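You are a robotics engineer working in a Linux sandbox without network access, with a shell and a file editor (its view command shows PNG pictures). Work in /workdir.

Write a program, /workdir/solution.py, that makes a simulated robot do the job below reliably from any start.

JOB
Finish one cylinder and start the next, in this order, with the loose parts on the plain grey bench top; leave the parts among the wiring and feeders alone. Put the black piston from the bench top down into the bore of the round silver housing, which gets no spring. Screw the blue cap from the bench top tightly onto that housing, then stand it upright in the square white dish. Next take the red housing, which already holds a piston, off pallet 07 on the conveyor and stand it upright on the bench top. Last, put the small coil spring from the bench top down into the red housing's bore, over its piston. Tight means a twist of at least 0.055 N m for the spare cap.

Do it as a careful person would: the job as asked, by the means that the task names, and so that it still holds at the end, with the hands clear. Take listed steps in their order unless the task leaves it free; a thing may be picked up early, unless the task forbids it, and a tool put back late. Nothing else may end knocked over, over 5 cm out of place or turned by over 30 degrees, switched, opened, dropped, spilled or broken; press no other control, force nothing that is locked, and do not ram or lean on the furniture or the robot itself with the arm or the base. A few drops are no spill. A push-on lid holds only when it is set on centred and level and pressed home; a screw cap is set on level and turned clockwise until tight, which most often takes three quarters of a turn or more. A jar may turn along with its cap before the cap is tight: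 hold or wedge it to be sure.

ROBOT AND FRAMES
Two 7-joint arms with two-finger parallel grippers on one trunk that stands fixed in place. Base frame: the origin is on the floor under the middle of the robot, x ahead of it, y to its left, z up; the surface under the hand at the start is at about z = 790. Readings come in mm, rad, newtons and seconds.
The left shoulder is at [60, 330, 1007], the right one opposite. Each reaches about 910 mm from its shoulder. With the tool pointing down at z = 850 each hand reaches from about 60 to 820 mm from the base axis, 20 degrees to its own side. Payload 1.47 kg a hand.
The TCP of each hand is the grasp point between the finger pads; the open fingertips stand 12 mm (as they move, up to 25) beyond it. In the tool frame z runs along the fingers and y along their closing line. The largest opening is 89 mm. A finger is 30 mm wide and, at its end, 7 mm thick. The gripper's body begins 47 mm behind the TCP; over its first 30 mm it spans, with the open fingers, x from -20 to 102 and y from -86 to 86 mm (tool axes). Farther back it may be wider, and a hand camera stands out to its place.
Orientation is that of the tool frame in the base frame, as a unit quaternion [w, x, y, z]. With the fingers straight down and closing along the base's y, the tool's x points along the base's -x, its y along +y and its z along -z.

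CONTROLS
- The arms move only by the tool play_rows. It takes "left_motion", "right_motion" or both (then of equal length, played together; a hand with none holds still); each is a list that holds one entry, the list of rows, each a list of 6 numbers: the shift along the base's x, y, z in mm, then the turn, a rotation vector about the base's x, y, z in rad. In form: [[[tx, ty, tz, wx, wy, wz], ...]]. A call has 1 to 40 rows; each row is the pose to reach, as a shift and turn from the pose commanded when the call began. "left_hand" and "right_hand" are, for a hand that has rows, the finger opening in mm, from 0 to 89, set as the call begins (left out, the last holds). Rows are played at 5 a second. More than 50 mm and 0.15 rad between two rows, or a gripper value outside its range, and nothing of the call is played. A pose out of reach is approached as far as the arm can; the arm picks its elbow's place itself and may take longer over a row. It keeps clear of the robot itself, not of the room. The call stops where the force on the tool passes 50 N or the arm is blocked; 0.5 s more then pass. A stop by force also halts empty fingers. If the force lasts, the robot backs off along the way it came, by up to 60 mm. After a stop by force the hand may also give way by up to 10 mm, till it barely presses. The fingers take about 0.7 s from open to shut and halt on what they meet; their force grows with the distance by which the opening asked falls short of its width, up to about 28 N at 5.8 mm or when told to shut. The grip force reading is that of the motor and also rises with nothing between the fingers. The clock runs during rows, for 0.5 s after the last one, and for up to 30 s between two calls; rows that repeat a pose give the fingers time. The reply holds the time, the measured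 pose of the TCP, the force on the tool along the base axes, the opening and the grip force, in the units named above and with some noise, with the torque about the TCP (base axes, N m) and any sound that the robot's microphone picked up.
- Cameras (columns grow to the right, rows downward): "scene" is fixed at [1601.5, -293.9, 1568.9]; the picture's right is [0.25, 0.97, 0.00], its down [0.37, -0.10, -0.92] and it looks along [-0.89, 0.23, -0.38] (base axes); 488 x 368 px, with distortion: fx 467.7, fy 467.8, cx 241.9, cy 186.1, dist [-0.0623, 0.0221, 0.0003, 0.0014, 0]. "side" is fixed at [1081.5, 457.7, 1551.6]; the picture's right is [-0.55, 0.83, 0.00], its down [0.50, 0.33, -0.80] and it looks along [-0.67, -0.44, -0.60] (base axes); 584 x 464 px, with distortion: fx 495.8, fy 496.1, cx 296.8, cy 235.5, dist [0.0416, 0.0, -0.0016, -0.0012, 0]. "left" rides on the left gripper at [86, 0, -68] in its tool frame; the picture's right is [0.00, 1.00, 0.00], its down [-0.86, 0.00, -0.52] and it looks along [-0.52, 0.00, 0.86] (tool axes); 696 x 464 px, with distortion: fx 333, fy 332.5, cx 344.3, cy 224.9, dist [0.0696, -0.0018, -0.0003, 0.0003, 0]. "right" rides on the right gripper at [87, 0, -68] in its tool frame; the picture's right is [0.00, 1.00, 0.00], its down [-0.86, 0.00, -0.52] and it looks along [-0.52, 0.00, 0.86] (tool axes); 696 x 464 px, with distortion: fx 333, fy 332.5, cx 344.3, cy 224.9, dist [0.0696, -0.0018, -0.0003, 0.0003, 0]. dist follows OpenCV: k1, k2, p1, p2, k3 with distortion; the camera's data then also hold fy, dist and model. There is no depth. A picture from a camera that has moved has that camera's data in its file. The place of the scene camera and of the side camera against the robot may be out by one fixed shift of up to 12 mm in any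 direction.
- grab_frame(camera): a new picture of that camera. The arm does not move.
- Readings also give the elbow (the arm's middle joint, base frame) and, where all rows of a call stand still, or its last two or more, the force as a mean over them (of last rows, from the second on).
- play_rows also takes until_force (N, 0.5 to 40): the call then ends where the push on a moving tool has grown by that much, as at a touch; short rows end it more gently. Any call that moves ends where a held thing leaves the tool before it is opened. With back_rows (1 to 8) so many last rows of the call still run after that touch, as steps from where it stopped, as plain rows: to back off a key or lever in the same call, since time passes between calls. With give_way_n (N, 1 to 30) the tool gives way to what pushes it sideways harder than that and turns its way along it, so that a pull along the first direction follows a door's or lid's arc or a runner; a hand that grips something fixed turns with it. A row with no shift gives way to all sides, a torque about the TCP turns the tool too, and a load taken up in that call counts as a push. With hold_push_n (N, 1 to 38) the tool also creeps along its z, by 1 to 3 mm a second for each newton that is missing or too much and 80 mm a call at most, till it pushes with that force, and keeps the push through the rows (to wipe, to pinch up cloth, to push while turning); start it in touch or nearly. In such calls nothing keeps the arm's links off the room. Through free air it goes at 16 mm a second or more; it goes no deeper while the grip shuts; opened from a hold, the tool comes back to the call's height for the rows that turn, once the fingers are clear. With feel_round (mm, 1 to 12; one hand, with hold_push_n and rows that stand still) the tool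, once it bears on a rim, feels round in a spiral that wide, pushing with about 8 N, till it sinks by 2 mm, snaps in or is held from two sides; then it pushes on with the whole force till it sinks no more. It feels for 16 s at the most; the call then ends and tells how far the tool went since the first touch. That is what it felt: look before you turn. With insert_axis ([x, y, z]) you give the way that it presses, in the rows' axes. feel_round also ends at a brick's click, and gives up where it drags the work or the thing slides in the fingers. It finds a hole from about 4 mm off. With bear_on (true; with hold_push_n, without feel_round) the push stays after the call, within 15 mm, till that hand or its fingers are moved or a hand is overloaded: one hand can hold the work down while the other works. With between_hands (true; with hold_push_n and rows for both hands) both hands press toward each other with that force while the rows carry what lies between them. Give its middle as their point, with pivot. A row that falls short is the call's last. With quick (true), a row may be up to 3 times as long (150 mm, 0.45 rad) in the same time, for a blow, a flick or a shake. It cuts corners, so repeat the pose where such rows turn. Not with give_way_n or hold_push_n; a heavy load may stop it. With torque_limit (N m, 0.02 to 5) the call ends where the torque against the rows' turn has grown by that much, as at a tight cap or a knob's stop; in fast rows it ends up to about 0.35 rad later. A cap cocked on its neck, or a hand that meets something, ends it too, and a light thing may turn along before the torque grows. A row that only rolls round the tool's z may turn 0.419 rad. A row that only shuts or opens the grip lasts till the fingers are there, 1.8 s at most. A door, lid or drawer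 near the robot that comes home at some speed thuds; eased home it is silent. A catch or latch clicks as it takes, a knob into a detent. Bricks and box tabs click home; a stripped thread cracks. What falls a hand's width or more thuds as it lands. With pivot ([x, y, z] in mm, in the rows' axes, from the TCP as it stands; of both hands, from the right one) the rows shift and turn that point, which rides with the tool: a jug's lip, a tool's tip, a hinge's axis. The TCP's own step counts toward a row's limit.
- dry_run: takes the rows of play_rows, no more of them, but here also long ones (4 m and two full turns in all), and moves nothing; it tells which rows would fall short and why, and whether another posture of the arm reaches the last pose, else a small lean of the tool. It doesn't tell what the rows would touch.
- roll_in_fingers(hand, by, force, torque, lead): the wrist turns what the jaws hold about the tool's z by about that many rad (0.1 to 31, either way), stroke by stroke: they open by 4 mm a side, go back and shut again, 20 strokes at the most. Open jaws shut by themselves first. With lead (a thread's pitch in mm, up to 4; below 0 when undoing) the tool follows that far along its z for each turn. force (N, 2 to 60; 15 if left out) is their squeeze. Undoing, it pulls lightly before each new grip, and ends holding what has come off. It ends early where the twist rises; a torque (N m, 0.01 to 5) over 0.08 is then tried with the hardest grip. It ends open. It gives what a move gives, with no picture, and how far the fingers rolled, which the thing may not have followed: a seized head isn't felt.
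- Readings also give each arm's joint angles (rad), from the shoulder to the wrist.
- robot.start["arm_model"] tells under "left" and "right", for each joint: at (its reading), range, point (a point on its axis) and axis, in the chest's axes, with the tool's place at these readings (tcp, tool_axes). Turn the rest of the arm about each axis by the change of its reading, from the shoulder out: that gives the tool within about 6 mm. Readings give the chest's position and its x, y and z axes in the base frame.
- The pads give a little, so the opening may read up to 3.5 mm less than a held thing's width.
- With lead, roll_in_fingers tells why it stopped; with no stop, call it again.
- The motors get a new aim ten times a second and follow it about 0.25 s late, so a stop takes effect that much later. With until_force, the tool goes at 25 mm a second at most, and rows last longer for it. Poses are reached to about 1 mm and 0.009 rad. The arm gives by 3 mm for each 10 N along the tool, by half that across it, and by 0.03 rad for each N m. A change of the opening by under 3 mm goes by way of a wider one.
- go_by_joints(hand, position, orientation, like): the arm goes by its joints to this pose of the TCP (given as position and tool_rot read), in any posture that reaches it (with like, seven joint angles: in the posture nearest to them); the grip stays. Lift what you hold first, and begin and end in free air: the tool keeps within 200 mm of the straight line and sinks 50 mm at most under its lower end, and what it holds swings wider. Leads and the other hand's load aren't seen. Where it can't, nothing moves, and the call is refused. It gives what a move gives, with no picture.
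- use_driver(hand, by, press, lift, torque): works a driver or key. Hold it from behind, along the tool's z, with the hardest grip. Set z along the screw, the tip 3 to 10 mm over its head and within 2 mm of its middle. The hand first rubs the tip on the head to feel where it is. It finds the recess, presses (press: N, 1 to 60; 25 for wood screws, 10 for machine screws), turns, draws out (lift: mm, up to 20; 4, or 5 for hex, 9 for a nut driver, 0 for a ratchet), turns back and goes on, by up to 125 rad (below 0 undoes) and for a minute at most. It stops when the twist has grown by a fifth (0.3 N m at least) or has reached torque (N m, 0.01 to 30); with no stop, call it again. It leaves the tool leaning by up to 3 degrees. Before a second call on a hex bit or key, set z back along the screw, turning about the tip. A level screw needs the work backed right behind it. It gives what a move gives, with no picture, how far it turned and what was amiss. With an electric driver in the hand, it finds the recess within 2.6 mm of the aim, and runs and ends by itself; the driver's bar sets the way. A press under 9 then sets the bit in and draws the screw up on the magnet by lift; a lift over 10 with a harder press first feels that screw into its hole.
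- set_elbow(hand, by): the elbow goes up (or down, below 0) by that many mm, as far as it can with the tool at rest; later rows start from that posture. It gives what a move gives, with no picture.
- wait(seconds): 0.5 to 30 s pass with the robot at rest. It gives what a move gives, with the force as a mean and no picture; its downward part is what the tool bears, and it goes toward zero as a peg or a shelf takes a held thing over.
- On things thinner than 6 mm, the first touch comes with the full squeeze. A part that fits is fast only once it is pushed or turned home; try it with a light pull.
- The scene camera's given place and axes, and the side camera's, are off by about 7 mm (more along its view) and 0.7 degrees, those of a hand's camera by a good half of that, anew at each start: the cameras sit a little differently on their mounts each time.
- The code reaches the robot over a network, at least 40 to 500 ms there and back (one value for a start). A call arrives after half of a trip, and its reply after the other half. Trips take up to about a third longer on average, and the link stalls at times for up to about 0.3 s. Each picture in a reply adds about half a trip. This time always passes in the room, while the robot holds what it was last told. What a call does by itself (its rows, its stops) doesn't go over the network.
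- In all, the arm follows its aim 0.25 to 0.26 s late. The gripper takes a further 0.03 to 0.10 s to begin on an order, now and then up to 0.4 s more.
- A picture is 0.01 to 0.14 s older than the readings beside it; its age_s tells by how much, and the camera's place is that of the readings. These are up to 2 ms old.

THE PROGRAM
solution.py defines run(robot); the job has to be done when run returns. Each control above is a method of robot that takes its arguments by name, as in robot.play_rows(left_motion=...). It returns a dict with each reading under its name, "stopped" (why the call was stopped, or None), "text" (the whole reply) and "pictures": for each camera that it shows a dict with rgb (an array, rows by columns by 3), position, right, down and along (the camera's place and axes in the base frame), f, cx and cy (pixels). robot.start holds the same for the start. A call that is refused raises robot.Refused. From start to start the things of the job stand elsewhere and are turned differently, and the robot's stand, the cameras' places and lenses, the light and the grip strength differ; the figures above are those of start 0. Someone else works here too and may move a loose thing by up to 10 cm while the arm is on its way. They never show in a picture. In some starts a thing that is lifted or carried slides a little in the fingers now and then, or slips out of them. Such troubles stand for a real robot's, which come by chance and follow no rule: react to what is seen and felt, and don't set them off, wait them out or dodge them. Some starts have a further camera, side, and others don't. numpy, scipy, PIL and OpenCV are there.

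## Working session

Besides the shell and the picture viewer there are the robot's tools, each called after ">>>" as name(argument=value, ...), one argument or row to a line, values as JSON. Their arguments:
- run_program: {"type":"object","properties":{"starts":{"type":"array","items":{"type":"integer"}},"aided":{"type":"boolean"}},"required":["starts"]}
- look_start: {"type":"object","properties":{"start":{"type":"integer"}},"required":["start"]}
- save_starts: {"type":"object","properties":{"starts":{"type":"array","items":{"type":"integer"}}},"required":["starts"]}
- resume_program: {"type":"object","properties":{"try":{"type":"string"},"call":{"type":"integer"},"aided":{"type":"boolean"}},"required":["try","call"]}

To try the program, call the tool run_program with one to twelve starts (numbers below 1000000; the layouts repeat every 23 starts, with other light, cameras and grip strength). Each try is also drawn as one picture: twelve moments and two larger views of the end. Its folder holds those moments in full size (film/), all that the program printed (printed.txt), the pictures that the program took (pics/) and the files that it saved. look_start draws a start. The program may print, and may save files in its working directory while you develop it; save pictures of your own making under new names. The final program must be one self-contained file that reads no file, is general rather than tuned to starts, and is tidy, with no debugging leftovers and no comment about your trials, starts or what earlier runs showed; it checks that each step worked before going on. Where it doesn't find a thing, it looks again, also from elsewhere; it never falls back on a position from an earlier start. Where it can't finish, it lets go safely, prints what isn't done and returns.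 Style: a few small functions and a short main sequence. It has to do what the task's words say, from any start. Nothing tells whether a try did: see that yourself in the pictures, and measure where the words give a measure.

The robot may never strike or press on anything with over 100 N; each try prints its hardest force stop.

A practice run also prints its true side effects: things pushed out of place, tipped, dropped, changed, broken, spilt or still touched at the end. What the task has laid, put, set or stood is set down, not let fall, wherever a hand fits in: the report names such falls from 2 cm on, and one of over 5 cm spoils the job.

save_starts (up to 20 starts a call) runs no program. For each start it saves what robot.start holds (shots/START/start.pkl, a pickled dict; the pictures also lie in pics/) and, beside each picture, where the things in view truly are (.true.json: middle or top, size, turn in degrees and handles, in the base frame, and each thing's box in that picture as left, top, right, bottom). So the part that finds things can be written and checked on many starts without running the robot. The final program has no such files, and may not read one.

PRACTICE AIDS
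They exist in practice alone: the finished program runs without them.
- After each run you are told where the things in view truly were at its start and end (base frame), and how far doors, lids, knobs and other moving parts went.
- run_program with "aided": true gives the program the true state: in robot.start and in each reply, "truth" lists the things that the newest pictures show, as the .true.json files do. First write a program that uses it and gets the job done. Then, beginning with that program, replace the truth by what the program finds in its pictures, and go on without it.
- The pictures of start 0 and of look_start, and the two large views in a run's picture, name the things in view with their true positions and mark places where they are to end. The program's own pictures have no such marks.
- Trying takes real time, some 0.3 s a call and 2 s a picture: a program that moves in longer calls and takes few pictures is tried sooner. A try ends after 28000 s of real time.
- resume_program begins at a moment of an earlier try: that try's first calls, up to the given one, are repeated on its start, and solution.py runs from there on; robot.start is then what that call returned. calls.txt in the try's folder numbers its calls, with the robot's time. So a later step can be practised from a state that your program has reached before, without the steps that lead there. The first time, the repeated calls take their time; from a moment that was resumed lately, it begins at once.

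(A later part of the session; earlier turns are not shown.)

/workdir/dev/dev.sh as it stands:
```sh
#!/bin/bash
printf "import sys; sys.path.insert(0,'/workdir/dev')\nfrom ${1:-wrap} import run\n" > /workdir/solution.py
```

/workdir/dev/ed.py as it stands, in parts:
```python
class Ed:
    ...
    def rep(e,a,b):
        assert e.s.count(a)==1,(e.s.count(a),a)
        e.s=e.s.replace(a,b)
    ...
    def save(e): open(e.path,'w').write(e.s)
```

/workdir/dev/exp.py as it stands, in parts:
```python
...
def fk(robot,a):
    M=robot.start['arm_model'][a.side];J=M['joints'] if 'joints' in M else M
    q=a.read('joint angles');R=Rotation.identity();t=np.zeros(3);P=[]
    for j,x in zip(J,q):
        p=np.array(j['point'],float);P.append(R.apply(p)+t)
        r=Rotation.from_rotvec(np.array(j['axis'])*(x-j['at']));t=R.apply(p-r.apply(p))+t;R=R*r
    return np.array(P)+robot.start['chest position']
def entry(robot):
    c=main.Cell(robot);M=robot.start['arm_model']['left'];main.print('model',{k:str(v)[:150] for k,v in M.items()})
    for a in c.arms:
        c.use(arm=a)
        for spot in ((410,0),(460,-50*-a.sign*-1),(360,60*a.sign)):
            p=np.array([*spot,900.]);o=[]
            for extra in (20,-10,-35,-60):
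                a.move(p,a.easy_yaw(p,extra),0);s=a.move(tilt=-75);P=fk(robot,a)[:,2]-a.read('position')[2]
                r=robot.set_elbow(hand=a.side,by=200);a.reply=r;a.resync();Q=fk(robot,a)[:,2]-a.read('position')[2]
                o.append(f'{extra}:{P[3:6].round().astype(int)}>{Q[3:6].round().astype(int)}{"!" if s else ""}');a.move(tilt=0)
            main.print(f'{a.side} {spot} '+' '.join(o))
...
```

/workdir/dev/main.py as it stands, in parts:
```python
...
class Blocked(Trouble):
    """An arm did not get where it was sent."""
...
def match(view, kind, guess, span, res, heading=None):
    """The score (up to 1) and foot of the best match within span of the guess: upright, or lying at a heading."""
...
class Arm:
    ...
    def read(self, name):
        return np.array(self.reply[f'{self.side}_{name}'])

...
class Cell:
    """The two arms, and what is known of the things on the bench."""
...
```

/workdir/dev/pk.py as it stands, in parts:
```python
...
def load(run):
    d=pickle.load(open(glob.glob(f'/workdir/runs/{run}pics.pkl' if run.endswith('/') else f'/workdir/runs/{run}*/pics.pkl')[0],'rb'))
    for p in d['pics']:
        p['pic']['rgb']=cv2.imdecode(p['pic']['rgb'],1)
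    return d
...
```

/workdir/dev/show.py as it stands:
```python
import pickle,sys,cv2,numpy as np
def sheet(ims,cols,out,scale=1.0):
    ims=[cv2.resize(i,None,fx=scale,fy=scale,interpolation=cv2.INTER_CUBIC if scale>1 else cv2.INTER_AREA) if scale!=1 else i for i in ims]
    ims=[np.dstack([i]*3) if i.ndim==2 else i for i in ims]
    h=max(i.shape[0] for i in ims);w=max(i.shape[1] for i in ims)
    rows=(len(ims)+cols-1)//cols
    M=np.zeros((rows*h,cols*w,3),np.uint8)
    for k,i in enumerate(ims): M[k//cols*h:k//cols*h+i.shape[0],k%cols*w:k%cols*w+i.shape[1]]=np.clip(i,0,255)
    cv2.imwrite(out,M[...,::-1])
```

```bash
cd /workdir; cat dev/exp_inj.py dev/inj.json dev/tr.sh dev/st.sh dev/ev.sh dev/sc.sh; cat dev/ed.py
```

```text
"""the real job, with loads let go beside their targets"""
import os,json,numpy as np,main,wrap
from main import UP,norm,direction
RANGE={'piston':(3,26),'cap':(7,32),'cylinder':(22,58),'spring':(3,24)}
def entry(robot):
    rng=np.random.default_rng(int(abs(sum(robot.start['left_position']))*10)+json.load(open('/workdir/dev/inj.json'))['seed'])
    left=json.load(open('/workdir/dev/inj.json'))['drops'];f0=main.Cell.find
    def find(c,kind,*goals):
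        a,v=f0(c,kind,*goals)
        if a.load and left.get(a.load,0)>0:
            k=a.load;left[k]-=1;p=c.places[kind];off=rng.uniform(*RANGE[k]);ang=rng.uniform(0,360)
            h=rng.uniform(44,84) if k=='cylinder' else 44
            a.go(a.over(np.r_[p[:2],c.bench+h]+off*direction(a.yaw+ang)))
            a.move(grip=main.GRIPS[k][0]+8);a.move(grip=0);here=a.aim.copy()
            a.rise(c.bench+100);a.look(p,(20,0,150));n=robot.n;t=robot.T[wrap.NAMES[k]];u=robot.T[wrap.NAMES[kind]]
            a.go(np.r_[here[:2],c.bench+100]);a.go(here)if 0 else None
            c.places[k]=np.r_[here[:2],c.bench];a.load=None
            main.print(f'DROP {k} off {off:.0f} h {h:.0f} pic {n}: rel {(t[0]-p).round(0)} tilt {t[1]}')
            raise main.Trouble('dropped')
        return a,v
    main.Cell.find=find
    main.run(robot)
def run(robot): wrap.run(robot,entry)
{"seed":0,"drops":{"piston":2,"cap":2,"cylinder":2,"spring":2}}
#!/bin/bash
# short trace of a run
sed -E 's/ q7 [-0-9.]+ \[[^]]*\]//; s/ Tz [-0-9.]+//; s/(large piston|weighing dish|red):\[[^]]*\]t[A-Za-z0-9]*//g; s/ +/ /g' /workdir/runs/$1*/trace.txt | cut -c1-${2:-125}
#!/bin/bash
# one line of key numbers per run
for d in /workdir/runs/$1*; do python3 - $d <<'P'
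import sys,re
L=open(sys.argv[1]+'/trace.txt').read().split('\n')
def nums(l): return [float(x) for x in re.findall(r'-?\d+\.\d*(?:e-?\d+)?|-?\d+',l.replace('np.float64','').replace('np.float32',''))]
o=[sys.argv[1].split('/')[-1]];p=None
fits=[nums(l) for l in L if l.startswith('>>> fit')]
o.append('bench '+' '.join('%.1f'%f[8] for f in fits if len(f)>10 and f[8]<900)+' red '+' '.join('%.1f'%f[-1] for f in fits if len(f)>10 and f[8]>900))
for l in L:
    if l.startswith('>>> feel'):
        k=l.split()[2];o.append((f'| {k} ' if k!=p else '')+'%.1f'%nums(l)[-1]);p=k
    elif l.startswith('>>> gauge'): o.append('| g %.1f'%nums(l)[-1]);p=None
    elif l.startswith('>>> turned'): o.append('sunk %.1f'%nums(l)[-1])
    elif l.startswith('>>> top'): o.append('top %.1f'%nums(l)[-1])
    elif l.startswith('>>> twist'): o.append('tw '+' '.join('%.2f'%x for x in nums(l)[:-3]))
    elif l.startswith('>>> piston in'): o.append('(%.2f %.2f)'%tuple(nums(l)))
    elif l.startswith('>>> spring in'): o.append('(%.2f %.2f)'%tuple(nums(l)))
print(' '.join(o))
P
done
#!/bin/bash
for d in /workdir/runs/$1*; do echo "== $d"; grep -E "${2:-PIC [0-9]+ [a-z]+ .|left the tool|>>> [a-z_]+: |>>> not}" $d/trace.txt | tail -n +${3:-2} | sed 's/large piston/piston/; s/weighing //; s/coil //; s/spare //; s/stopped in row.*left the tool.*/LEFT TOOL/; s/ F \[.*Tz [-0-9.]*//; s/  */ /g' | cut -c1-140; done
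#!/bin/bash
# accepted / rejected identify scores
cat /workdir/runs/$1*/trace.txt | python3 -c "
import sys,re,collections
L=sys.stdin.read().split('\n');R=collections.defaultdict(list)
for i,l in enumerate(L):
    m=re.match(r'>>> identify (.*?) (-?\d[\.\d]*) \[',l)
    if m: R[m[1],L[i+1].startswith('   match')].append(float(m[2]))
for k in sorted(R): v=sorted(R[k]);print(k,len(v),v[:6] if k[1] else v[-10:])
"
class Ed:
    def __init__(e,path='/workdir/dev/main.py'): e.path=path;e.s=open(path).read()
    def rep(e,a,b):
        assert e.s.count(a)==1,(e.s.count(a),a)
        e.s=e.s.replace(a,b)
    def between(e,a,b,new):
        i=e.s.index(a);j=e.s.index(b,i) if b else len(e.s)
        e.s=e.s[:i]+new+e.s[j:]
    def save(e): open(e.path,'w').write(e.s)
```

```bash
cd /workdir; python - <<'E'
s=open('dev/exp.py').read()
s=s.replace("J=M['joints'] if 'joints' in M else M","J=[dict(point=p,axis=x,at=t) for p,x,t in zip(M['point'],M['axis'],M['at'])]")
s=s.replace("M=robot.start['arm_model']['left'];main.print('model',{k:str(v)[:150] for k,v in M.items()})","")
s=s.replace("c=main.Cell(robot);\n","c=main.Cell(robot)\n")
open('dev/exp.py','w').write(s)
E
cat dev/exp.py | tail -14; cat solution.py
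```

```text
        r=Rotation.from_rotvec(np.array(j['axis'])*(x-j['at']));t=R.apply(p-r.apply(p))+t;R=R*r
    return np.array(P)+robot.start['chest position']
def entry(robot):
    c=main.Cell(robot)
    for a in c.arms:
        c.use(arm=a)
        for spot in ((410,0),(460,-50*-a.sign*-1),(360,60*a.sign)):
            p=np.array([*spot,900.]);o=[]
            for extra in (20,-10,-35,-60):
                a.move(p,a.easy_yaw(p,extra),0);s=a.move(tilt=-75);P=fk(robot,a)[:,2]-a.read('position')[2]
                r=robot.set_elbow(hand=a.side,by=200);a.reply=r;a.resync();Q=fk(robot,a)[:,2]-a.read('position')[2]
                o.append(f'{extra}:{P[3:6].round().astype(int)}>{Q[3:6].round().astype(int)}{"!" if s else ""}');a.move(tilt=0)
            main.print(f'{a.side} {spot} '+' '.join(o))
def run(robot): wrap.run(robot,entry)
import sys; sys.path.insert(0,'/workdir/dev')
from exp import run
```

>>> run_program(
  starts=[0],
)

```text
start 0: the program ran to its end; ended at 237 s after 98 calls; force stops 0; side effects: none; picture: runs/045_start0/film.png
truly, at the start (base frame, mm): large piston middle [317.0, 163.0, 802.0], turned 114.0 degrees; housing silver top [302.0, 235.0, 793.0], turned 154.0 degrees; large-bore housing middle [302.0, 235.0, 802.0], turned 76.0 degrees; weighing dish top [261.0, -31.0, 793.0], turned 107.0 degrees; large-bore housing middle [692.0, 363.0, 973.0], turned -100.0 degrees; assembly bench top top [380.0, -400.0, 790.0], turned -90.0 degrees; coil spring middle [384.0, 103.0, 798.0], turned 62.0 degrees; housing red top [692.0, 363.0, 964.0], turned -90.0 degrees; near limit switch middle [550.0, 398.0, 939.0], slid to -0.0 (shut 0.0, open 4.0)
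truly, at the end (base frame, mm): large piston middle [317.0, 163.0, 802.0], turned 114.0 degrees; housing silver top [302.0, 235.0, 793.0], turned 154.0 degrees; large-bore housing middle [302.0, 235.0, 802.0], turned 76.0 degrees; weighing dish top [261.0, -31.0, 793.0], turned 107.0 degrees; large-bore housing middle [692.0, 363.0, 973.0], turned -100.0 degrees; assembly bench top top [380.0, -400.0, 790.0], turned -90.0 degrees; coil spring middle [384.0, 103.0, 798.0], turned 62.0 degrees; housing red top [692.0, 363.0, 964.0], turned -90.0 degrees; spare cap middle [350.0, -20.0, 794.0], turned -90.0 degrees; small piston middle [364.0, -120.0, 802.0], turned -90.0 degrees; weighing dish middle [261.0, -31.0, 795.0], turned 107.0 degrees; near limit switch middle [550.0, 398.0, 939.0], slid to -0.0 (shut 0.0, open 4.0); stray cap middle [726.0, -69.0, 794.0], turned -90.0 degrees
truly, parts that move: near limit switch slides from 0 (shut) to 4 (open) mm: -0 at the start, -0 to -0 on the way, -0 at the end; spring slide slides from 0 (shut) to 80 (open) mm: 0 at the start, 0 to 0 on the way, 0 at the end
left (410, 0) 20:[387 128 128]>[387 128 128] -10:[344 123 123]>[344 123 123] -35:[290 121 121]>[290 121 121] -60:[202 119 119]>[202 119 119]
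left (460, -50) 20:[366 124 124]>[367 124 124] -10:[311 118 118]>[311 117 117] -35:[228 112 112]>[229 113 113] -60:[136 179 179]>[141 179 179]
left (360, 60) 20:[399 129 129]>[400 129 129] -10:[368 129 129]>[368 129 129] -35:[330 130 130]>[330 130 130] -60:[282 132 132]>[282 132 132]
right (410, 0) 20:[386 127 127]>[386 128 128] -10:[340 120 120]>[341 121 121] -35:[280 116 116]>[286 120 120] -60:[204 116 116]>[204 116 116]
right (460, 50) 20:[364 125 125]>[364 125 125] -10:[304 115 115]>[310 117 117] -35:[226 109 109]>[226 110 110] -60:[133 178 178]>[144 177 177]
right (360, -60) 20:[400 129 129]>[400 129 129] -10:[368 128 128]>[368 129 129] -35:[329 130 130]>[330 131 131] -60:[282 133 133]>[283 133 133]
```

```bash
cd /workdir; grep -n -B12 -A6 "hardest press" runs/043_start0/trace.txt | cut -c1-330 | head -60; grep -c "hardest press" runs/04[0-3]*/trace.txt
```

```text
777-577 1219.9 r [393.3  57.3 846.4] F [-0.5  0.3  0.4] Tz -0.03 g 55.6 q7 -0.178 [ 0.3  0.8  0.9  1.6 -0.7  1.5]   
778-578 1221.0 r [392.6  57.5 846.4] F [-0.3 -0.6 -0.4] Tz -0.01 g 55.6 q7 -0.176 [ 0.3  0.8  0.9  1.6 -0.7  1.5]   
779-579 1225.7 r [391.1  58.5 819.8] F [ 0.5 -0.4  0.5] Tz -0.02 g 55.6 q7 -0.155 [ 0.3  0.8  0.9  1.6 -0.8  1.5] {'until_force': 5}  
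780-580 1226.8 r [391.1  58.5 819.9] F [0.4 0.8 0.2] Tz -0.01 g 55.6 q7 -0.155 [ 0.3  0.8  0.9  1.6 -0.8  1.5]   
781-581 1228.0 r [391.2  58.7 818.8] F [-0.2 -0.7  0.8] Tz 0.01 g 55.6 q7 -0.155 [ 0.3  0.8  0.9  1.6 -0.8  1.5]   
782-582 1229.1 r [391.8  57.4 818.9] F [ 1.  -0.2  0.2] Tz -0.03 g 55.6 q7 -0.157 [ 0.3  0.8  0.9  1.6 -0.8  1.5]   
783-583 1230.5 r [391.8  57.5 818.9] F [ 0.9 -0.7 -0.3] Tz -0.01 g 39.6 q7 -0.157 [ 0.3  0.8  0.9  1.6 -0.8  1.5] {'right_hand': 0.0}  
784-584 1232.0 r [394.9  55.9 863.1] F [-0.3  0.   0.4] Tz 0.01 g 39.6 q7 -0.201 [ 0.3  0.7  0.9  1.6 -0.7  1.6]   
785-585 1234.8 r [464.3 -48.8 863.6] F [ 0.2 -0.2 -0.5] Tz 0.0 g 39.6 q7 -0.323 [-0.   0.6  0.9  1.7 -0.7  1.5]   
786-586 1238.5 r [462.6 -48.1 863.5] F [ 0.1 -0.2  0. ] Tz 0.01 g 39.6 q7 -1.26 [-1.2  1.6  1.2  2.5 -0.6  0.2]   
787-587 1240.0 r [459.2 -83.7 856.1] F [-0.5 -0.3  0.8] Tz -0.01 g 39.6 q7 -1.314 [-1.3  1.6  1.2  2.5 -0.6  0.3]   
788-588 1241.5 r [458.6 -84.7 831.8] F [0.  0.7 0.4] Tz -0.03 g 39.6 q7 -1.361 [-1.3  1.6  1.2  2.5 -0.6  0.3]   
789:589 1244.1 r [459.9 -83.2 831.1] F [-0.2  0.2  0.8] Tz -0.07 g 39.6 q7 -1.379 [-1.3  1.7  1.2  2.5 -0.6  0.3] {'until_force': 3} stopped in row 9 (right hand): the arm was blocked (forearm on something outside); the commanded pose is now the measured one hardest press of base, trunk or arm so far: 58 N stops so far: 1 stoppe
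790:590 1245.2 r [459.7 -83.4 830.7] F [1.  0.2 0.3] Tz -0.01 g 52.2 q7 -1.396 [-1.3  1.7  1.2  2.4 -0.6  0.4] {'right_hand': 51.6}  hardest press of base, trunk or arm so far: 58 N stops so far: 1
791:591 1246.7 r [461.  -84.  873.8] F [-0.3  0.6 -0.8] Tz 0.0 g 52.2 q7 -1.318 [-1.3  1.6  1.3  2.5 -0.6  0.4]   hardest press of base, trunk or arm so far: 58 N stops so far: 1
792->>> screw_cap_on: the cap had fallen over
793:592 1249.9 r [ 475.9 -111.   874. ] F [-0.5  0.4  0.2] Tz -0.03 g 52.2 q7 -0.827 [-0.8  0.6  1.4  2.1 -0.7  1. ]   hardest press of base, trunk or arm so far: 58 N stops so far: 1
794-593 PIC 164 right spare cap:[456 -88 794]t0
795->>> fallen cap 0.76 False [456.47 -87.27 790.02] 0
796->>> identify cap 0.14 [458.76 -77.    20.  ] None
797:594 1254.6 r [ 456.3  -37.2 1000.2] F [-0.2 -0.2  0.3] Tz 0.0 g 52.2 q7 -0.791 [-0.7  0.5  1.6  1.8 -0.5  1.3]   hardest press of base, trunk or arm so far: 58 N stops so far: 1
798-595 PIC 165 right 
799:596 1257.9 r [ 469.  -133.8  875. ] F [-0.5 -0.5  0. ] Tz 0.01 g 52.2 q7 -0.82 [-0.9  0.6  1.5  2.2 -0.7  1. ]   hardest press of base, trunk or arm so far: 58 N stops so far: 1
800-597 PIC 166 right 
801->>> fallen cap 0.88 False [456.61 -87.97 790.02] 0
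802->>> identify cap 0.98 [456.51 -87.4    0.  ] None
803-   match cap 0.99 [456.51 -87.4  790.02] err [0.51 0.6 ]
804:598 1263.3 r [458. -88. 874.] F [ 0.   0.2 -0.3] Tz 0.01 g 56.2 q7 -1.648 [-0.8  0.8  1.5  2.1 -0.9  1.2] {'right_hand': 56.0}  hardest press of base, trunk or arm so far: 58 N stops so far: 1
805:599 1264.6 r [456.8 -87.1 846.6] F [ 0.  -1.1  0. ] Tz 0.04 g 56.2 q7 -1.613 [-0.8  0.8  1.5  2.2 -0.9  1.1]   hardest press of base, trunk or arm so far: 58 N stops so far: 1
806:600 1265.7 r [456.8 -86.8 847.7] F [0.2 0.  1.1] Tz 0.0 g 56.2 q7 -1.613 [-0.8  0.8  1.5  2.2 -0.9  1.1]   hardest press of base, trunk or arm so far: 58 N stops so far: 1
807:601 1270.7 r [456.3 -87.8 818. ] F [ 0.2 -0.7 -0.2] Tz -0.03 g 56.2 q7 -1.587 [-0.7  0.8  1.4  2.2 -1.   1.1] {'until_force': 5}  hardest press of base, trunk or arm so far: 58 N stops so far: 1
808:602 1271.8 r [456.3 -87.8 818.1] F [ 0.2 -0.3 -0.8] Tz 0.0 g 56.2 q7 -1.587 [-0.7  0.8  1.4  2.2 -1.   1.1]   hardest press of base, trunk or arm so far: 58 N stops so far: 1
809:603 1273.2 r [456.3 -87.8 818.1] F [ 0.   0.  -0.3] Tz 0.0 g 39.7 q7 -1.587 [-0.7  0.8  1.4  2.2 -1.   1.1] {'right_hand': 0.0}  hardest press of base, trunk or arm so far: 58 N stops so far: 1
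810:604 1274.7 r [456.4 -86.2 862.3] F [-0.6 -0.5  0.2] Tz 0.05 g 39.7 q7 -1.63 [-0.8  0.8  1.5  2.1 -0.9  1.1]   hardest press of base, trunk or arm so far: 58 N stops so far: 1
811:605 1277.0 r [409.4 -33.3 862.2] F [-0.2 -0.4  0.8] Tz -0.03 g 0.0 q7 -0.833 [-0.6  0.6  1.4  2.2 -0.7  1. ]  stopped in row 6 (right hand): the held thing left the tool; the commanded pose is now the measured one hardest press of base, trunk or arm so far: 58 N stops so far: 1 stopped in row 6 (right hand): the held thing l
812->>> screw_cap_on: the cap slipped out of the fingers
813:606 1278.7 r [409.4 -33.5 862.1] F [-0.1  1.  -0.5] Tz 0.01 g 12.2 q7 -0.833 [-0.6  0.6  1.4  2.2 -0.7  1. ] {'right_hand': 12.0}  hardest press of base, trunk or arm so far: 58 N stops so far: 1
814:607 1279.9 r [410.2 -33.4 874.8] F [1.  0.8 1. ] Tz -0.02 g 12.2 q7 -0.848 [-0.7  0.6  1.5  2.2 -0.7  1. ]   hardest press of base, trunk or arm so far: 58 N stops so far: 1
815:608 1281.2 r [429.  -84.2 875. ] F [ 0.1 -0.4  0.2] Tz -0.02 g 12.2 q7 -0.834 [-0.9  0.6  1.6  2.2 -0.7  1. ]   hardest press of base, trunk or arm so far: 58 N stops so far: 1
816-609 PIC 167 right spare cap:[447 -71 794]t0
817->>> fallen cap 0.13 True [425.92 -63.49 790.02] 0
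818->>> identify cap 0.13 [425.92 -63.49   0.  ] 0
819:610 1286.3 r [ 404.5  -17.  1022.9] F [0.3 0.9 0.1] Tz -0.01 g 12.2 q7 -0.819 [-0.8  0.5  1.8  1.9 -0.5  1.4]   hardest press of base, trunk or arm so far: 58 N stops so far: 1
820-611 PIC 168 right 
821:612 1290.2 r [ 450.9 -106.1  875.2] F [-0.3 -0.1  0.9] Tz 0.02 g 12.2 q7 -0.838 [-0.9  0.6  1.5  2.2 -0.7  1. ]   hardest press of base, trunk or arm so far: 58 N stops so far: 1
822-613 PIC 169 right 
823->>> fallen cap 0.88 False [447.96 -71.5  790.02] 0
824->>> identify cap 0.97 [447.81 -71.09   0.  ] None
825-   match cap 0.99 [447.81 -71.09 790.02] err [ 0.81 -0.09]
826:614 1294.5 r [ 458.6 -125.1  875.9] F [0.6 0.7 0.2] Tz 0.03 g 12.2 q7 -0.826 [-0.9  0.6  1.5  2.2 -0.7  1. ]   hardest press of base, trunk or arm so far: 58 N stops so far: 1
827-615 PIC 170 right 
828->>> fallen cap 0.89 False [448.05 -71.62 790.02] 0
829->>> identify cap 0.98 [447.81 -71.05   0.  ] None
830-   match cap 0.99 [447.81 -71.05 790.02] err [ 0.81 -0.05]
831:616 1299.4 r [446.5 -72.1 876.1] F [ 0.8 -0.9  0. ] Tz 0.0 g 55.4 q7 -1.417 [-0.8  0.7  1.5  2.1 -0.8  1.1] {'right_hand': 56.0}  hardest press of base, trunk or arm so far: 58 N stops so far: 1
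832:617 1300.5 r [446.9 -71.4 848.7] F [ 0.6  0.4 -0.1] Tz 0.0 g 55.4 q7 -1.393 [-0.7  0.8  1.4  2.2 -0.9  1.1]   hardest press of base, trunk or arm so far: 58 N stops so far: 1
833:618 1301.6 r [446.4 -71.8 848.4] F [ 0.5  0.2 -0.4] Tz 0.03 g 55.4 q7 -1.391 [-0.7  0.8  1.4  2.2 -0.9  1.1]   hardest press of base, trunk or arm so far: 58 N stops so far: 1
834:619 1302.7 r [448.  -70.9 848.5] F [-0.5 -1.1 -0.6] Tz 0.01 g 55.4 q7 -1.393 [-0.7  0.8  1.4  2.2 -0.9  1.1]   hardest press of base, trunk or arm so far: 58 N stops so far: 1
835:620 1307.7 r [448.9 -70.2 817.7] F [-0.2  0.   0.4] Tz 0.03 g 55.4 q7 -1.356 [-0.7  0.8  1.4  2.2 -0.9  1. ] {'until_force': 5}  hardest press of base, trunk or arm so far: 58 N stops so far: 1
836:621 1308.8 r [448.9 -70.2 817.8] F [ 0.7 -0.6  0.1] Tz -0.02 g 55.4 q7 -1.356 [-0.7  0.8  1.4  2.2 -0.9  1. ]   hardest press of base, trunk or arm so far: 58 N stops so far: 1
runs/040_start1/trace.txt:0
runs/041_start4/trace.txt:0
runs/042_start8/trace.txt:0
runs/043_start0/trace.txt:262
runs/043_start1/trace.txt:0
runs/043_start4/trace.txt:0
runs/043_start9/trace.txt:0
```

```bash
cd /workdir; cat > dev/elb.py <<'E'
import sys,re,glob,pickle,numpy as np
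from scipy.spatial.transform import Rotation
S=pickle.load(open(sorted(glob.glob('/workdir/shots/*/start.pkl'))[0],'rb'))
def fk(side,q):
    M=S['arm_model'][side];R=Rotation.identity();t=np.zeros(3);P=[]
    for p,ax,at,x in zip(M['point'],M['axis'],M['at'],q):
        p=np.array(p,float);P.append(R.apply(p)+t)
        r=Rotation.from_rotvec(np.array(ax)*(x-at));t=R.apply(p-r.apply(p))+t;R=R*r
    return np.array(P)+[0,0,1007]
for d in sorted(glob.glob(f'/workdir/runs/{sys.argv[1]}*/trace.txt')):
    Z={'l':[],'r':[]}
    for l in open(d):
        m=re.match(r'(\d+) \S+ ([lr]) \[.*q7 (\S+) \[([^\]]*)\]',l)
        if m:
            q=[float(x) for x in m[4].split()]+[float(m[3])]
            Z[m[2]].append((fk({'l':'left','r':'right'}[m[2]],q)[3,2],int(m[1])))
    print(d.split('/')[-2],{k:(np.percentile([z for z,_ in v],[0,5,50]).round(),min(v)[1]) for k,v in Z.items() if v})
E
python dev/elb.py 04; ls runs | grep -E "^03[0-5]" | head -40
```

```text
040_start1 {'l': (array([1201., 1201., 1257.]), 13)}
041_start4 {'l': (array([1206., 1211., 1254.]), 10), 'r': (array([1181., 1261., 1272.]), 44)}
042_start8 {'l': (array([1227., 1234., 1257.]), 9), 'r': (array([1154., 1159., 1211.]), 12)}
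043_start0 {'l': (array([1156., 1206., 1286.]), 719), 'r': (array([ 950., 1000., 1209.]), 559)}
043_start1 {'l': (array([1107., 1167., 1257.]), 277), 'r': (array([1181., 1192., 1257.]), 179)}
043_start4 {'l': (array([1204., 1227., 1289.]), 32), 'r': (array([1176., 1204., 1273.]), 199)}
043_start9 {'l': (array([1097., 1156., 1258.]), 158), 'r': (array([1174., 1198., 1272.]), 256)}
044_start0 {'l': (array([1284., 1284., 1289.]), 3), 'r': (array([1247., 1247., 1247.]), 1)}
045_start0 {'l': (array([1036., 1093., 1272.]), 31), 'r': (array([1037., 1095., 1272.]), 80)}
030_start1
031_start3
031_start4
032_start3
032_start7
033_start100
033_start101
033_start102
033_start103
033_start104
033_start105
033_start106
033_start107
033_start108
033_start109
033_start110
033_start111
034_start104
035_start104
```

```bash
cd /workdir; python dev/elb.py 033; sed -E 's/ F \[[^]]*\] Tz [-0-9.]+//' runs/043_start0/trace.txt | awk -F' ' '$1+0>=440 && $1+0<=578 && $3=="r"' | cut -c1-110 | awk 'NR%3==0'
```

```text
033_start100 {'l': (array([1197., 1239., 1257.]), 25), 'r': (array([1156., 1164., 1264.]), 169)}
033_start101 {'l': (array([1181., 1185., 1244.]), 187), 'r': (array([1178., 1181., 1258.]), 44)}
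033_start102 {'l': (array([1156., 1210., 1272.]), 195), 'r': (array([1227., 1229., 1257.]), 50)}
033_start103 {'l': (array([1154., 1171., 1259.]), 208), 'r': (array([1185., 1185., 1241.]), 60)}
033_start104 {'l': (array([1204., 1225., 1294.]), 31), 'r': (array([1181., 1236., 1293.]), 96)}
033_start105 {'l': (array([1156., 1204., 1277.]), 195), 'r': (array([1206., 1221., 1257.]), 127)}
033_start106 {'l': (array([1198., 1239., 1293.]), 25), 'r': (array([1219., 1219., 1293.]), 125)}
033_start107 {'l': (array([1181., 1203., 1275.]), 33), 'r': (array([1181., 1204., 1295.]), 79)}
033_start108 {'l': (array([ 981., 1143., 1273.]), 271), 'r': (array([1221., 1246., 1284.]), 44)}
033_start109 {'l': (array([1204., 1226., 1293.]), 218), 'r': (array([1181., 1181., 1280.]), 201)}
033_start110 {'l': (array([1156., 1182., 1245.]), 193), 'r': (array([1181., 1204., 1275.]), 111)}
033_start111 {'l': (array([1181., 1203., 1276.]), 32), 'r': (array([1204., 1224., 1284.]), 51)}
442 911.5 r [379.9  16.7 846.4] g 40.0 q7 -1.204 [-0.4  0.7  1.4  2.1 -0.8  1. ]   
445 919.1 r [380.1  15.1 875.4] g 51.5 q7 -1.241 [-0.5  0.7  1.5  2.1 -0.8  1.1]   
450 933.5 r [415.   56.6 874.9] g 51.5 q7 -0.845 [-0.2  0.7  1.2  1.9 -0.7  1.1]   
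460 960.5 r [ 349.  -190.8  929.9] g 89.0 q7 -1.634 [-1.3  1.3  2.1  2.5 -1.   1.6] {'right_hand': 89.0}  
466 966.8 r [ 576.3 -187.6  933.3] g 89.0 q7 -1.998 [-0.8  1.2  1.7  1.7 -1.2  1.6] {'right_hand': 89.0}  
485 1013.9 r [ 278.  -400.9 1149.2] g 89.0 q7 -1.251 [-1.9  1.2  2.6  2.1 -0.6  2.1] {'right_hand': 89.0}  
492 1034.3 r [495.5 -44.6 849.1] g 55.8 q7 -1.408 [-0.5  0.9  1.3  1.9 -0.9  1.2]   
495 1041.5 r [491.5 -43.9 817.8] g 55.8 q7 -1.377 [-0.5  0.9  1.3  2.  -1.   1.1] {'until_force': 5}  
498 1045.0 r [493.  -43.2 819. ] g 55.8 q7 -1.379 [-0.5  0.9  1.3  2.  -1.   1.1]   
501 1050.7 r [405.6 -31.7 863.8] g 39.4 q7 -0.771 [-0.6  0.7  1.5  2.2 -0.8  1.1]   
505 1056.6 r [378.7  29.6 863. ] g 0.0 q7 -0.658 [-0.4  0.7  1.4  2.1 -0.8  1.1] {'right_hand': 0.0}  
508 1069.3 r [ 282.3 -398.5 1149.4] g 88.4 q7 -1.11 [-1.7  1.3  2.6  2.  -0.6  2.2] {'right_hand': 89.0}  
518 1094.0 r [365.   91.6 979.4] g 55.7 q7 0.394 [ 0.3  0.8  1.   1.2 -0.5  1.9] {'right_hand': 56.0}  
521 1101.7 r [364.3  91.9 819.4] g 55.7 q7 0.435 [ 0.3  0.9  0.9  1.5 -0.6  1.5]   
524 1106.3 r [365.2  92.9 818.5] g 39.6 q7 0.433 [ 0.3  0.9  0.9  1.5 -0.6  1.5] {'right_hand': 0.0}  
527 1111.0 r [363.   92.9 873.2] g 11.8 q7 0.424 [ 0.3  0.8  1.   1.4 -0.5  1.6]   
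532 1121.4 r [355.6  85.1 977.7] g 56.0 q7 -0.023 [ 0.4  0.7  1.1  1.3 -0.6  1.9] {'right_hand': 56.0}  
535 1125.4 r [356.5  83.9 844.9] g 56.0 q7 0.056 [ 0.3  0.8  1.   1.5 -0.7  1.6]   
538 1132.5 r [355.7  85.  818.6] g 56.0 q7 0.08 [ 0.3  0.9  1.   1.6 -0.8  1.6]   
541 1137.4 r [354.6  85.3 863.5] g 47.6 q7 0.052 [ 0.3  0.8  1.   1.5 -0.7  1.6] {'right_hand': 48.0}  
545 1144.9 r [388.8  37.9 875.8] g 47.6 q7 -0.742 [-0.4  0.8  1.4  2.  -0.8  1.2]   
550 1154.5 r [354.8  84.8 842. ] g 55.9 q7 0.265 [ 0.3  0.9  1.   1.5 -0.6  1.6]   
553 1161.4 r [358.3  82.3 818.9] g 55.9 q7 0.264 [ 0.3  0.9  1.   1.5 -0.7  1.5] {'until_force': 5}  
556 1165.5 r [358.6  83.2 819.6] g 39.2 q7 0.264 [ 0.3  0.9  1.   1.5 -0.7  1.5] {'right_hand': 0.0}  
559 1173.9 r [454.6 -45.9 865.2] g 28.1 q7 -1.089 [-1.2  1.7  1.2  2.5 -0.9  0.2]   
562 1187.1 r [ 280.2 -400.6 1153.2] g 88.3 q7 -1.234 [-1.9  1.2  2.6  2.  -0.6  2.2] {'right_hand': 89.0}  
575 1217.0 r [391.7  57.8 980.2] g 55.6 q7 -0.284 [ 0.3  0.6  1.   1.4 -0.6  1.8] {'right_hand': 56.0}  
578 1221.0 r [392.6  57.5 846.4] g 55.6 q7 -0.176 [ 0.3  0.8  0.9  1.6 -0.7  1.5]   
```

```bash
cd /workdir/dev; python - <<'E'
from ed import Ed
e=Ed()
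e.rep("""            raise Blocked(f'the {self.side} arm did not get through: {stopped}')
""","""            raise Blocked(f'the {self.side} arm did not get through: {stopped}')
        if self.read('elbow')[2] < LOW_ELBOW:
            self.reply = self.robot.set_elbow(hand=self.side, by=200)
            print('elbow', self.read('elbow'))
""")
e.rep("""BORE_DEPTH = 25 ""","""LOW_ELBOW = 1120      # an elbow below this is raised, to keep the forearm off the bench
BORE_DEPTH = 25 """)
e.save()
E
echo '{"seed":1,"drops":{"piston":1,"cap":1,"cylinder":2,"spring":2}}' > inj.json; ./dev.sh exp_inj
```

```text
(no output)
```

>>> run_program(
  starts=[0,2,5,7],
)

```text
start 0: the program ran to its end; ended at 1650 s after 820 calls; force stops 0; side effects: piston black on the floor; picture: runs/046_start0/film.png
truly, at the start (base frame, mm): large piston middle [317.0, 163.0, 802.0], turned 114.0 degrees; housing silver top [302.0, 235.0, 793.0], turned 154.0 degrees; large-bore housing middle [302.0, 235.0, 802.0], turned 76.0 degrees; weighing dish top [261.0, -31.0, 793.0], turned 107.0 degrees; large-bore housing middle [692.0, 363.0, 973.0], turned -100.0 degrees; assembly bench top top [380.0, -400.0, 790.0], turned -90.0 degrees; coil spring middle [384.0, 103.0, 798.0], turned 62.0 degrees; housing red top [692.0, 363.0, 964.0], turned -90.0 degrees; near limit switch middle [550.0, 398.0, 939.0], slid to -0.0 (shut 0.0, open 4.0)
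truly, at the end (base frame, mm): large piston middle [655.0, -118.0, 12.0], turned 133.0 degrees; housing silver top [406.0, 44.0, 793.0], turned 129.0 degrees; large-bore housing middle [406.0, 44.0, 802.0], turned 51.0 degrees; weighing dish top [261.0, -31.0, 793.0], turned 107.0 degrees; large-bore housing middle [692.0, 363.0, 973.0], turned -100.0 degrees; assembly bench top top [380.0, -400.0, 790.0], turned -90.0 degrees; coil spring middle [384.0, 103.0, 798.0], turned 62.0 degrees; housing red top [692.0, 363.0, 964.0], turned -90.0 degrees; near limit switch middle [550.0, 398.0, 939.0], slid to -0.0 (shut 0.0, open 4.0)
truly, parts that move: near limit switch slides from 0 (shut) to 4 (open) mm: -0 at the start, -0 to -0 on the way, -0 at the end; gauge plunger slides from 0 (shut) to 55 (open) mm: -0 at the start, -0 to -0 on the way, -0 at the end; spring slide slides from 0 (shut) to 80 (open) mm: 0 at the start, 0 to 0 on the way, 0 at the end; plate clamp knob turns from 0 (shut) to 180 (open) degrees: 0 at the start, 0 to 0 on the way, 0 at the end; clamp link slides from -5 (shut) to 5 (open) mm: 0 at the start, 0 to 0 on the way, 0 at the end
insert_piston: the piston slipped out of the fingers
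insert_piston: the housing slipped out of the fingers
insert_piston: the housing slipped out of the fingers
insert_piston: the piston cannot be found
insert_piston: the housing slipped out of the fingers
insert_piston: the piston cannot be found
insert_piston: the piston cannot be found
insert_piston: the piston cannot be found
insert_piston: the piston cannot be found
insert_piston: the piston cannot be found
Not done: insert_piston, screw_cap_on, tighten_cap, fill_dish, fetch_red_housing, insert_spring

start 2: the program ran to its end; ended at 1222 s after 715 calls; force stops 0; side effects: housing silver tipped; picture: runs/046_start2/film.png
truly, at the start (base frame, mm): large piston middle [306.0, 52.0, 802.0], turned -51.0 degrees; housing silver top [517.0, 85.0, 793.0], turned -172.0 degrees; large-bore housing middle [517.0, 85.0, 802.0], turned 110.0 degrees; weighing dish top [365.0, -178.0, 793.0], turned 30.0 degrees; large-bore housing middle [742.0, 363.0, 973.0], turned -100.0 degrees; assembly bench top top [430.0, -400.0, 790.0], turned -90.0 degrees; coil spring middle [447.0, -34.0, 798.0], turned -142.0 degrees; housing red top [742.0, 363.0, 964.0], turned -90.0 degrees; weighing dish middle [365.0, -178.0, 795.0], turned 30.0 degrees; small piston middle [460.0, -197.0, 802.0], turned -90.0 degrees; spare cap middle [400.0, -20.0, 794.0], turned -90.0 degrees; near limit switch middle [600.0, 398.0, 939.0], slid to -0.0 (shut 0.0, open 4.0)
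truly, at the end (base frame, mm): large piston middle [426.0, -291.0, 802.0], turned 38.0 degrees; housing silver top [427.0, -290.0, 816.0], turned -29.0 degrees; large-bore housing middle [427.0, -290.0, 807.0], turned 49.0 degrees; weighing dish top [365.0, -178.0, 793.0], turned 30.0 degrees; large-bore housing middle [742.0, 363.0, 973.0], turned -100.0 degrees; assembly bench top top [430.0, -400.0, 790.0], turned -90.0 degrees; coil spring middle [447.0, -34.0, 798.0], turned -142.0 degrees; housing red top [742.0, 363.0, 964.0], turned -90.0 degrees; near limit switch middle [600.0, 398.0, 939.0], slid to -0.0 (shut 0.0, open 4.0); spare cap middle [427.0, -290.0, 794.0], turned -23.0 degrees; weighing dish middle [365.0, -178.0, 795.0], turned 30.0 degrees; small piston middle [460.0, -197.0, 802.0], turned -90.0 degrees
truly, parts that move: near limit switch slides from 0 (shut) to 4 (open) mm: -0 at the start, -0 to -0 on the way, -0 at the end; gauge plunger slides from 0 (shut) to 55 (open) mm: -0 at the start, -0 to -0 on the way, -0 at the end; spring slide slides from 0 (shut) to 80 (open) mm: 0 at the start, 0 to 0 on the way, 0 at the end; conveyor clamp knob turns from 0 (shut) to 180 (open) degrees: 0 at the start, 0 to 0 on the way, 0 at the end
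insert_piston: the piston slipped out of the fingers
insert_piston: the piston cannot be found
insert_piston: the piston had fallen over
screw_cap_on: the cap slipped out of the fingers
screw_cap_on: the cap had fallen over
fill_dish: the cylinder slipped out of the fingers
fill_dish: the cylinder cannot be found
fill_dish: the cylinder cannot be found
fill_dish: the cylinder cannot be found
fill_dish: the cylinder cannot be found
fill_dish: the cylinder cannot be found
fill_dish: the cylinder cannot be found
fill_dish: the cylinder cannot be found
fill_dish: the cylinder cannot be found
fill_dish: the cylinder cannot be found
fill_dish: the cylinder cannot be found
Not done: fill_dish, fetch_red_housing, insert_spring

start 5: the program ran to its end; ended at 1040 s after 563 calls; force stops 0; side effects: none; picture: runs/046_start5/film.png
truly, at the start (base frame, mm): large piston middle [508.0, -149.0, 802.0], turned -99.0 degrees; housing silver top [365.0, 1.0, 793.0], turned -94.0 degrees; large-bore housing middle [365.0, 1.0, 802.0], turned -172.0 degrees; weighing dish top [581.0, -25.0, 793.0], turned 60.0 degrees; large-bore housing middle [792.0, 363.0, 973.0], turned -100.0 degrees; assembly bench top top [480.0, -400.0, 790.0], turned -90.0 degrees; coil spring middle [450.0, -169.0, 798.0], turned -111.0 degrees; housing red top [792.0, 363.0, 964.0], turned -90.0 degrees; spare cap middle [450.0, -20.0, 794.0], turned -90.0 degrees
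truly, at the end (base frame, mm): large piston middle [588.0, -15.0, 808.0], turned 170.0 degrees; housing silver top [589.0, -16.0, 796.0], turned 156.0 degrees; large-bore housing middle [589.0, -16.0, 805.0], turned 78.0 degrees; weighing dish top [581.0, -25.0, 793.0], turned 60.0 degrees; large-bore housing middle [424.0, -14.0, 802.0], turned 169.0 degrees; assembly bench top top [480.0, -400.0, 790.0], turned -90.0 degrees; coil spring middle [425.0, -13.0, 805.0], turned -42.0 degrees; housing red top [424.0, -14.0, 793.0], turned 179.0 degrees; small piston middle [510.0, -251.0, 802.0], turned -90.0 degrees
truly, parts that move: gauge plunger slides from 0 (shut) to 55 (open) mm: -0 at the start, -0 to -0 on the way, -0 at the end; spring slide slides from 0 (shut) to 80 (open) mm: 0 at the start, 0 to 0 on the way, 0 at the end; conveyor clamp knob turns from 0 (shut) to 180 (open) degrees: 0 at the start, 0 to 0 on the way, 0 at the end; clamp link slides from -5 (shut) to 5 (open) mm: 0 at the start, 0 to 0 on the way, 0 at the end; plate clamp knob turns from 0 (shut) to 180 (open) degrees: 0 at the start, 0 to 0 on the way, 0 at the end; near limit switch slides from 0 (shut) to 4 (open) mm: -0 at the start, -0 to -0 on the way, -0 at the end
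insert_piston: the piston slipped out of the fingers
screw_cap_on: the cap slipped out of the fingers
screw_cap_on: the cap cannot be found
fill_dish: the cylinder slipped out of the fingers
insert_spring: the spring slipped out of the fingers
insert_spring: the spring had fallen over
insert_spring: the spring slipped out of the fingers
insert_spring: something is in the way beside the spring
insert_spring: the spring slipped out of the fingers
insert_spring: the spring slipped out of the fingers
insert_spring: something is in the way beside the spring

start 7: the program ran to its end; ended at 1110 s after 672 calls; force stops 0; side effects: none; picture: runs/046_start7/film.png
truly, at the start (base frame, mm): large piston middle [361.0, -119.0, 802.0], turned -20.0 degrees; housing silver top [532.0, 188.0, 793.0], turned -16.0 degrees; large-bore housing middle [532.0, 188.0, 802.0], turned -94.0 degrees; weighing dish top [540.0, -240.0, 793.0], turned -104.0 degrees; large-bore housing middle [742.0, 413.0, 973.0], turned -100.0 degrees; assembly bench top top [430.0, -350.0, 790.0], turned -90.0 degrees; coil spring middle [441.0, 118.0, 798.0], turned 81.0 degrees; housing red top [742.0, 413.0, 964.0], turned -90.0 degrees
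truly, at the end (base frame, mm): large piston middle [498.0, -195.0, 811.0], turned -117.0 degrees; housing silver top [503.0, -196.0, 801.0], turned -178.0 degrees; large-bore housing middle [500.0, -195.0, 809.0], turned 101.0 degrees; weighing dish top [540.0, -240.0, 793.0], turned -104.0 degrees; large-bore housing middle [742.0, 413.0, 973.0], turned -100.0 degrees; assembly bench top top [430.0, -350.0, 790.0], turned -90.0 degrees; coil spring middle [441.0, 118.0, 798.0], turned 81.0 degrees; housing red top [742.0, 413.0, 964.0], turned -90.0 degrees; near limit switch middle [600.0, 448.0, 939.0], slid to -0.0 (shut 0.0, open 4.0); spare cap middle [495.0, -194.0, 821.0], turned 170.0 degrees
truly, parts that move: near limit switch slides from 0 (shut) to 4 (open) mm: -0 at the start, -0 to -0 on the way, -0 at the end; gauge plunger slides from 0 (shut) to 55 (open) mm: -0 at the start, -0 to -0 on the way, -0 at the end; spring slide slides from 0 (shut) to 80 (open) mm: 0 at the start, 0 to 0 on the way, 0 at the end
insert_piston: the piston slipped out of the fingers
screw_cap_on: the cap slipped out of the fingers
screw_cap_on: the cap cannot be found
screw_cap_on: the cap slipped out of the fingers
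fill_dish: the cylinder slipped out of the fingers
fill_dish: the cylinder cannot be found
fill_dish: the cylinder cannot be found
fill_dish: the cylinder cannot be found
fill_dish: the cylinder cannot be found
fill_dish: the cylinder cannot be found
fill_dish: the cylinder cannot be found
fill_dish: the cylinder cannot be found
fill_dish: the cylinder cannot be found
fill_dish: the cylinder cannot be found
fill_dish: the cylinder cannot be found
Not done: fill_dish, fetch_red_housing, insert_spring
```

```bash
cd /workdir; dev/tr.sh 046_start0 150 | grep -n -E "PIC [0-9]+ [a-z]+ .|>>> (insert|elbow)|left the" | head -30; grep -E "PIC.*piston" runs/046_start0/trace.txt | cut -c1-200 | head; grep -c elbow runs/046*/trace.txt; python dev/elb.py 046
```

```text
81:>>> insert_piston: the piston slipped out of the fingers
178:>>> elbow [ 253. -100.3 1029.2]
182:146 275.4 r [457.6 64.1 847.7] F [ 0.2 -0.1 0. ] g 0.0 {'until_force': 3} stopped in row 2 (right hand): the held thing left the tool; the commanded p
183:>>> insert_piston: the housing slipped out of the fingers
296:230 428.7 l [466.3 57.3 870.1] F [0.4 0.1 0.2] g 0.0 stopped in row 1 (left hand): the held thing left the tool; the commanded pose is now the measure
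297:>>> insert_piston: the housing slipped out of the fingers
399:>>> insert_piston: the piston cannot be found
448:>>> elbow [ -34.2 437.5 1271.6]
475:>>> elbow [-118. -436.6 1223. ]
516:388 752.8 r [464.5 32.7 872.3] F [0.3 1.3 0.2] g 0.1 stopped in row 7 (right hand): the held thing left the tool; the commanded pose is now the measur
517:>>> insert_piston: the housing slipped out of the fingers
645:>>> insert_piston: the piston cannot be found
677:>>> elbow [-119. -418.8 1226.7]
756:>>> insert_piston: the piston cannot be found
875:>>> insert_piston: the piston cannot be found
907:>>> elbow [ -95.4 -451.8 1231. ]
990:>>> insert_piston: the piston cannot be found
1100:>>> insert_piston: the piston cannot be found
runs/046_start0/trace.txt:5
runs/046_start2/trace.txt:2
runs/046_start5/trace.txt:0
runs/046_start7/trace.txt:1
046_start0 {'l': (array([1115., 1181., 1272.]), 793), 'r': (array([1025., 1170., 1249.]), 142)}
046_start2 {'l': (array([1045., 1204., 1284.]), 198), 'r': (array([1125., 1189., 1280.]), 282)}
046_start5 {'l': (array([1197., 1221., 1284.]), 25), 'r': (array([1174., 1227., 1293.]), 266)}
046_start7 {'l': (array([1101., 1226., 1284.]), 159), 'r': (array([1181., 1208., 1287.]), 130)}
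```

```bash
cd /workdir; sed -n '78,184p' runs/046_start0/trace.txt | sed -E 's/ Tz [-0-9.]+//; s/ q7 [-0-9.]+ \[[^]]*\]//; s/ +/ /g' | cut -c1-140 | grep -v -E "^[0-9]+ PIC [0-9]+ [a-z]+ $" | awk 'NR<=14 || NR>=52'; cat dev/pk.py | head -30
```

```text
67 121.7 r [279.4 244.9 876.9] F [ 0.5 0.4 -1. ] g 16.2 {'right_hand': 16.7} heard: thud, thud
68 123.1 r [279.4 244.9 876.9] F [ 0. -0.1 -0.4] g 0.0 {'right_hand': 0.0} 
69 124.4 r [278.6 244.1 891.8] F [-0.9 -0.5 -0.6] g 0.0 
>>> insert_piston: the piston slipped out of the fingers
70 125.7 r [278.5 244. 891.5] F [-1. -0.5 0.9] g 11.9 {'right_hand': 12.0} 
71 127.1 r [343.1 197.7 874.7] F [-1.1 -1. 0.3] g 11.9 
>>> identify housing 0.78 [302.49 235.43 0. ] None
 match housing 0.99 [302.49 235.43 790.02] err 
>>> piston in 0.6029531 0.94604224
73 129.3 r [320.9 209.1 874.7] F [-0.7 1.2 -0.3] g 11.9 
>>> fallen piston 0.42 False [282.64 268.04 790.02] 90
>>> identify piston 0.24 [257.08 263.69 0. ] None
75 132.8 r [262.1 258.1 979.5] F [0.5 0. 0.5] g 11.9 
77 135.8 r [340.3 271.9 875. ] F [-0.2 0.5 -0.4] g 11.9 
>>> identify piston 0.3 [ 353.09 -115.71 0. ] 260
123 224.3 r [350.9 208.1 872.8] F [ 0.3 -0.4 0.9] g 88.7 
>>> fallen piston 0.4 True [331.02 268.21 790.02] 90
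>>> identify piston 0.49 [302.61 235.09 20. ] None
125 230.1 r [ 280.4 -401.9 1150.1] F [-0.8 -0.3 0.1] g 88.7 {'right_hand': 89.0} 
126 234.2 l [410. 4.9 978.6] F [-0.5 0.5 0.1] g 88.3 
128 238.9 l [ 281.4 404.2 1147.7] F [ 1.3 -0.4 0.9] g 88.3 {'left_hand': 89.0} 
129 243.3 r [344.2 197.1 873.6] F [ 0.8 0.4 -0.3] g 88.7 
>>> identify housing 0.78 [302.86 235.3 0. ] None
 match housing 0.99 [302.86 235.3 790.02] err 
131 246.4 r [304. 235.3 875.7] F [-0.7 0.4 -0.3] g 56.0 {'right_hand': 56.0} 
132 247.7 r [304.4 235. 848.9] F [ 0.1 -0.1 -1.2] g 56.0 
133 249.6 r [302.1 235. 847.2] F [-0.8 0.6 -0.8] g 56.0 
134 250.7 r [302.2 235.1 847.5] F [ 0.4 -0.1 -0.8] g 56.0 
135 254.6 r [301.5 234.6 826. ] F [-0.1 0.5 -0.9] g 56.0 {'until_force': 5} 
136 255.7 r [301.6 234.7 826.3] F [-0.2 0.1 -0.3] g 56.0 
137 256.8 r [303. 234.4 825.2] F [-0.6 0.3 -0.4] g 56.0 
138 257.9 r [303.1 235.3 826.2] F [ 0.5 -0.1 -0.4] g 56.0 
139 260.0 r [303.1 235.3 826.4] F [-0.5 0.3 -0.1] g 39.7 {'right_hand': 0.0} 
140 261.5 r [302.7 234.5 869.5] F [ 0.1 -0.4 -0.3] g 39.7 
141 264.3 r [302.1 235. 856.1] F [ 1. -0.6 -0.4] g 39.7 
142 265.7 r [302.2 235.1 856.3] F [ 0. -0.3 -0.6] g 39.7 {'hand': 'right', 'by': 200} 
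>>> elbow [ 253. -100.3 1029.2]
143 268.4 r [301.9 235.4 871.5] F [-1.1 0.4 0.7] g 39.7 
144 272.6 r [456.6 63.6 872.3] F [-0.6 0.5 -0.3] g 39.7 
145 274.2 r [457.6 64.1 847.7] F [-0.3 -0.4 1. ] g 39.3 
146 275.4 r [457.6 64.1 847.7] F [ 0.2 -0.1 0. ] g 0.0 {'until_force': 3} stopped in row 2 (right hand): the held thing left the tool; the c
>>> insert_piston: the housing slipped out of the fingers
147 277.0 r [457.1 64.3 847.5] F [-0.1 0.3 0.1] g 11.9 {'right_hand': 12.0} 
import pickle,cv2,sys,glob,numpy as np
sys.path.insert(0,'/workdir/dev')
import main
from show import sheet
np.set_printoptions(precision=2,suppress=True,linewidth=200)
def load(run):
    d=pickle.load(open(glob.glob(f'/workdir/runs/{run}pics.pkl' if run.endswith('/') else f'/workdir/runs/{run}*/pics.pkl')[0],'rb'))
    for p in d['pics']:
        p['pic']['rgb']=cv2.imdecode(p['pic']['rgb'],1)
    return d
def view(d,n):
    p=[p for p in d['pics'] if p['n']==n][0]
    return main.View(p['pic'],d['mounts'][p['hand']])
if __name__=='__main__':
    d=load(sys.argv[1]);sheet([view(d,int(n)).picture['rgb'] for n in sys.argv[2:]],2,'/workdir/v/a.png')
```

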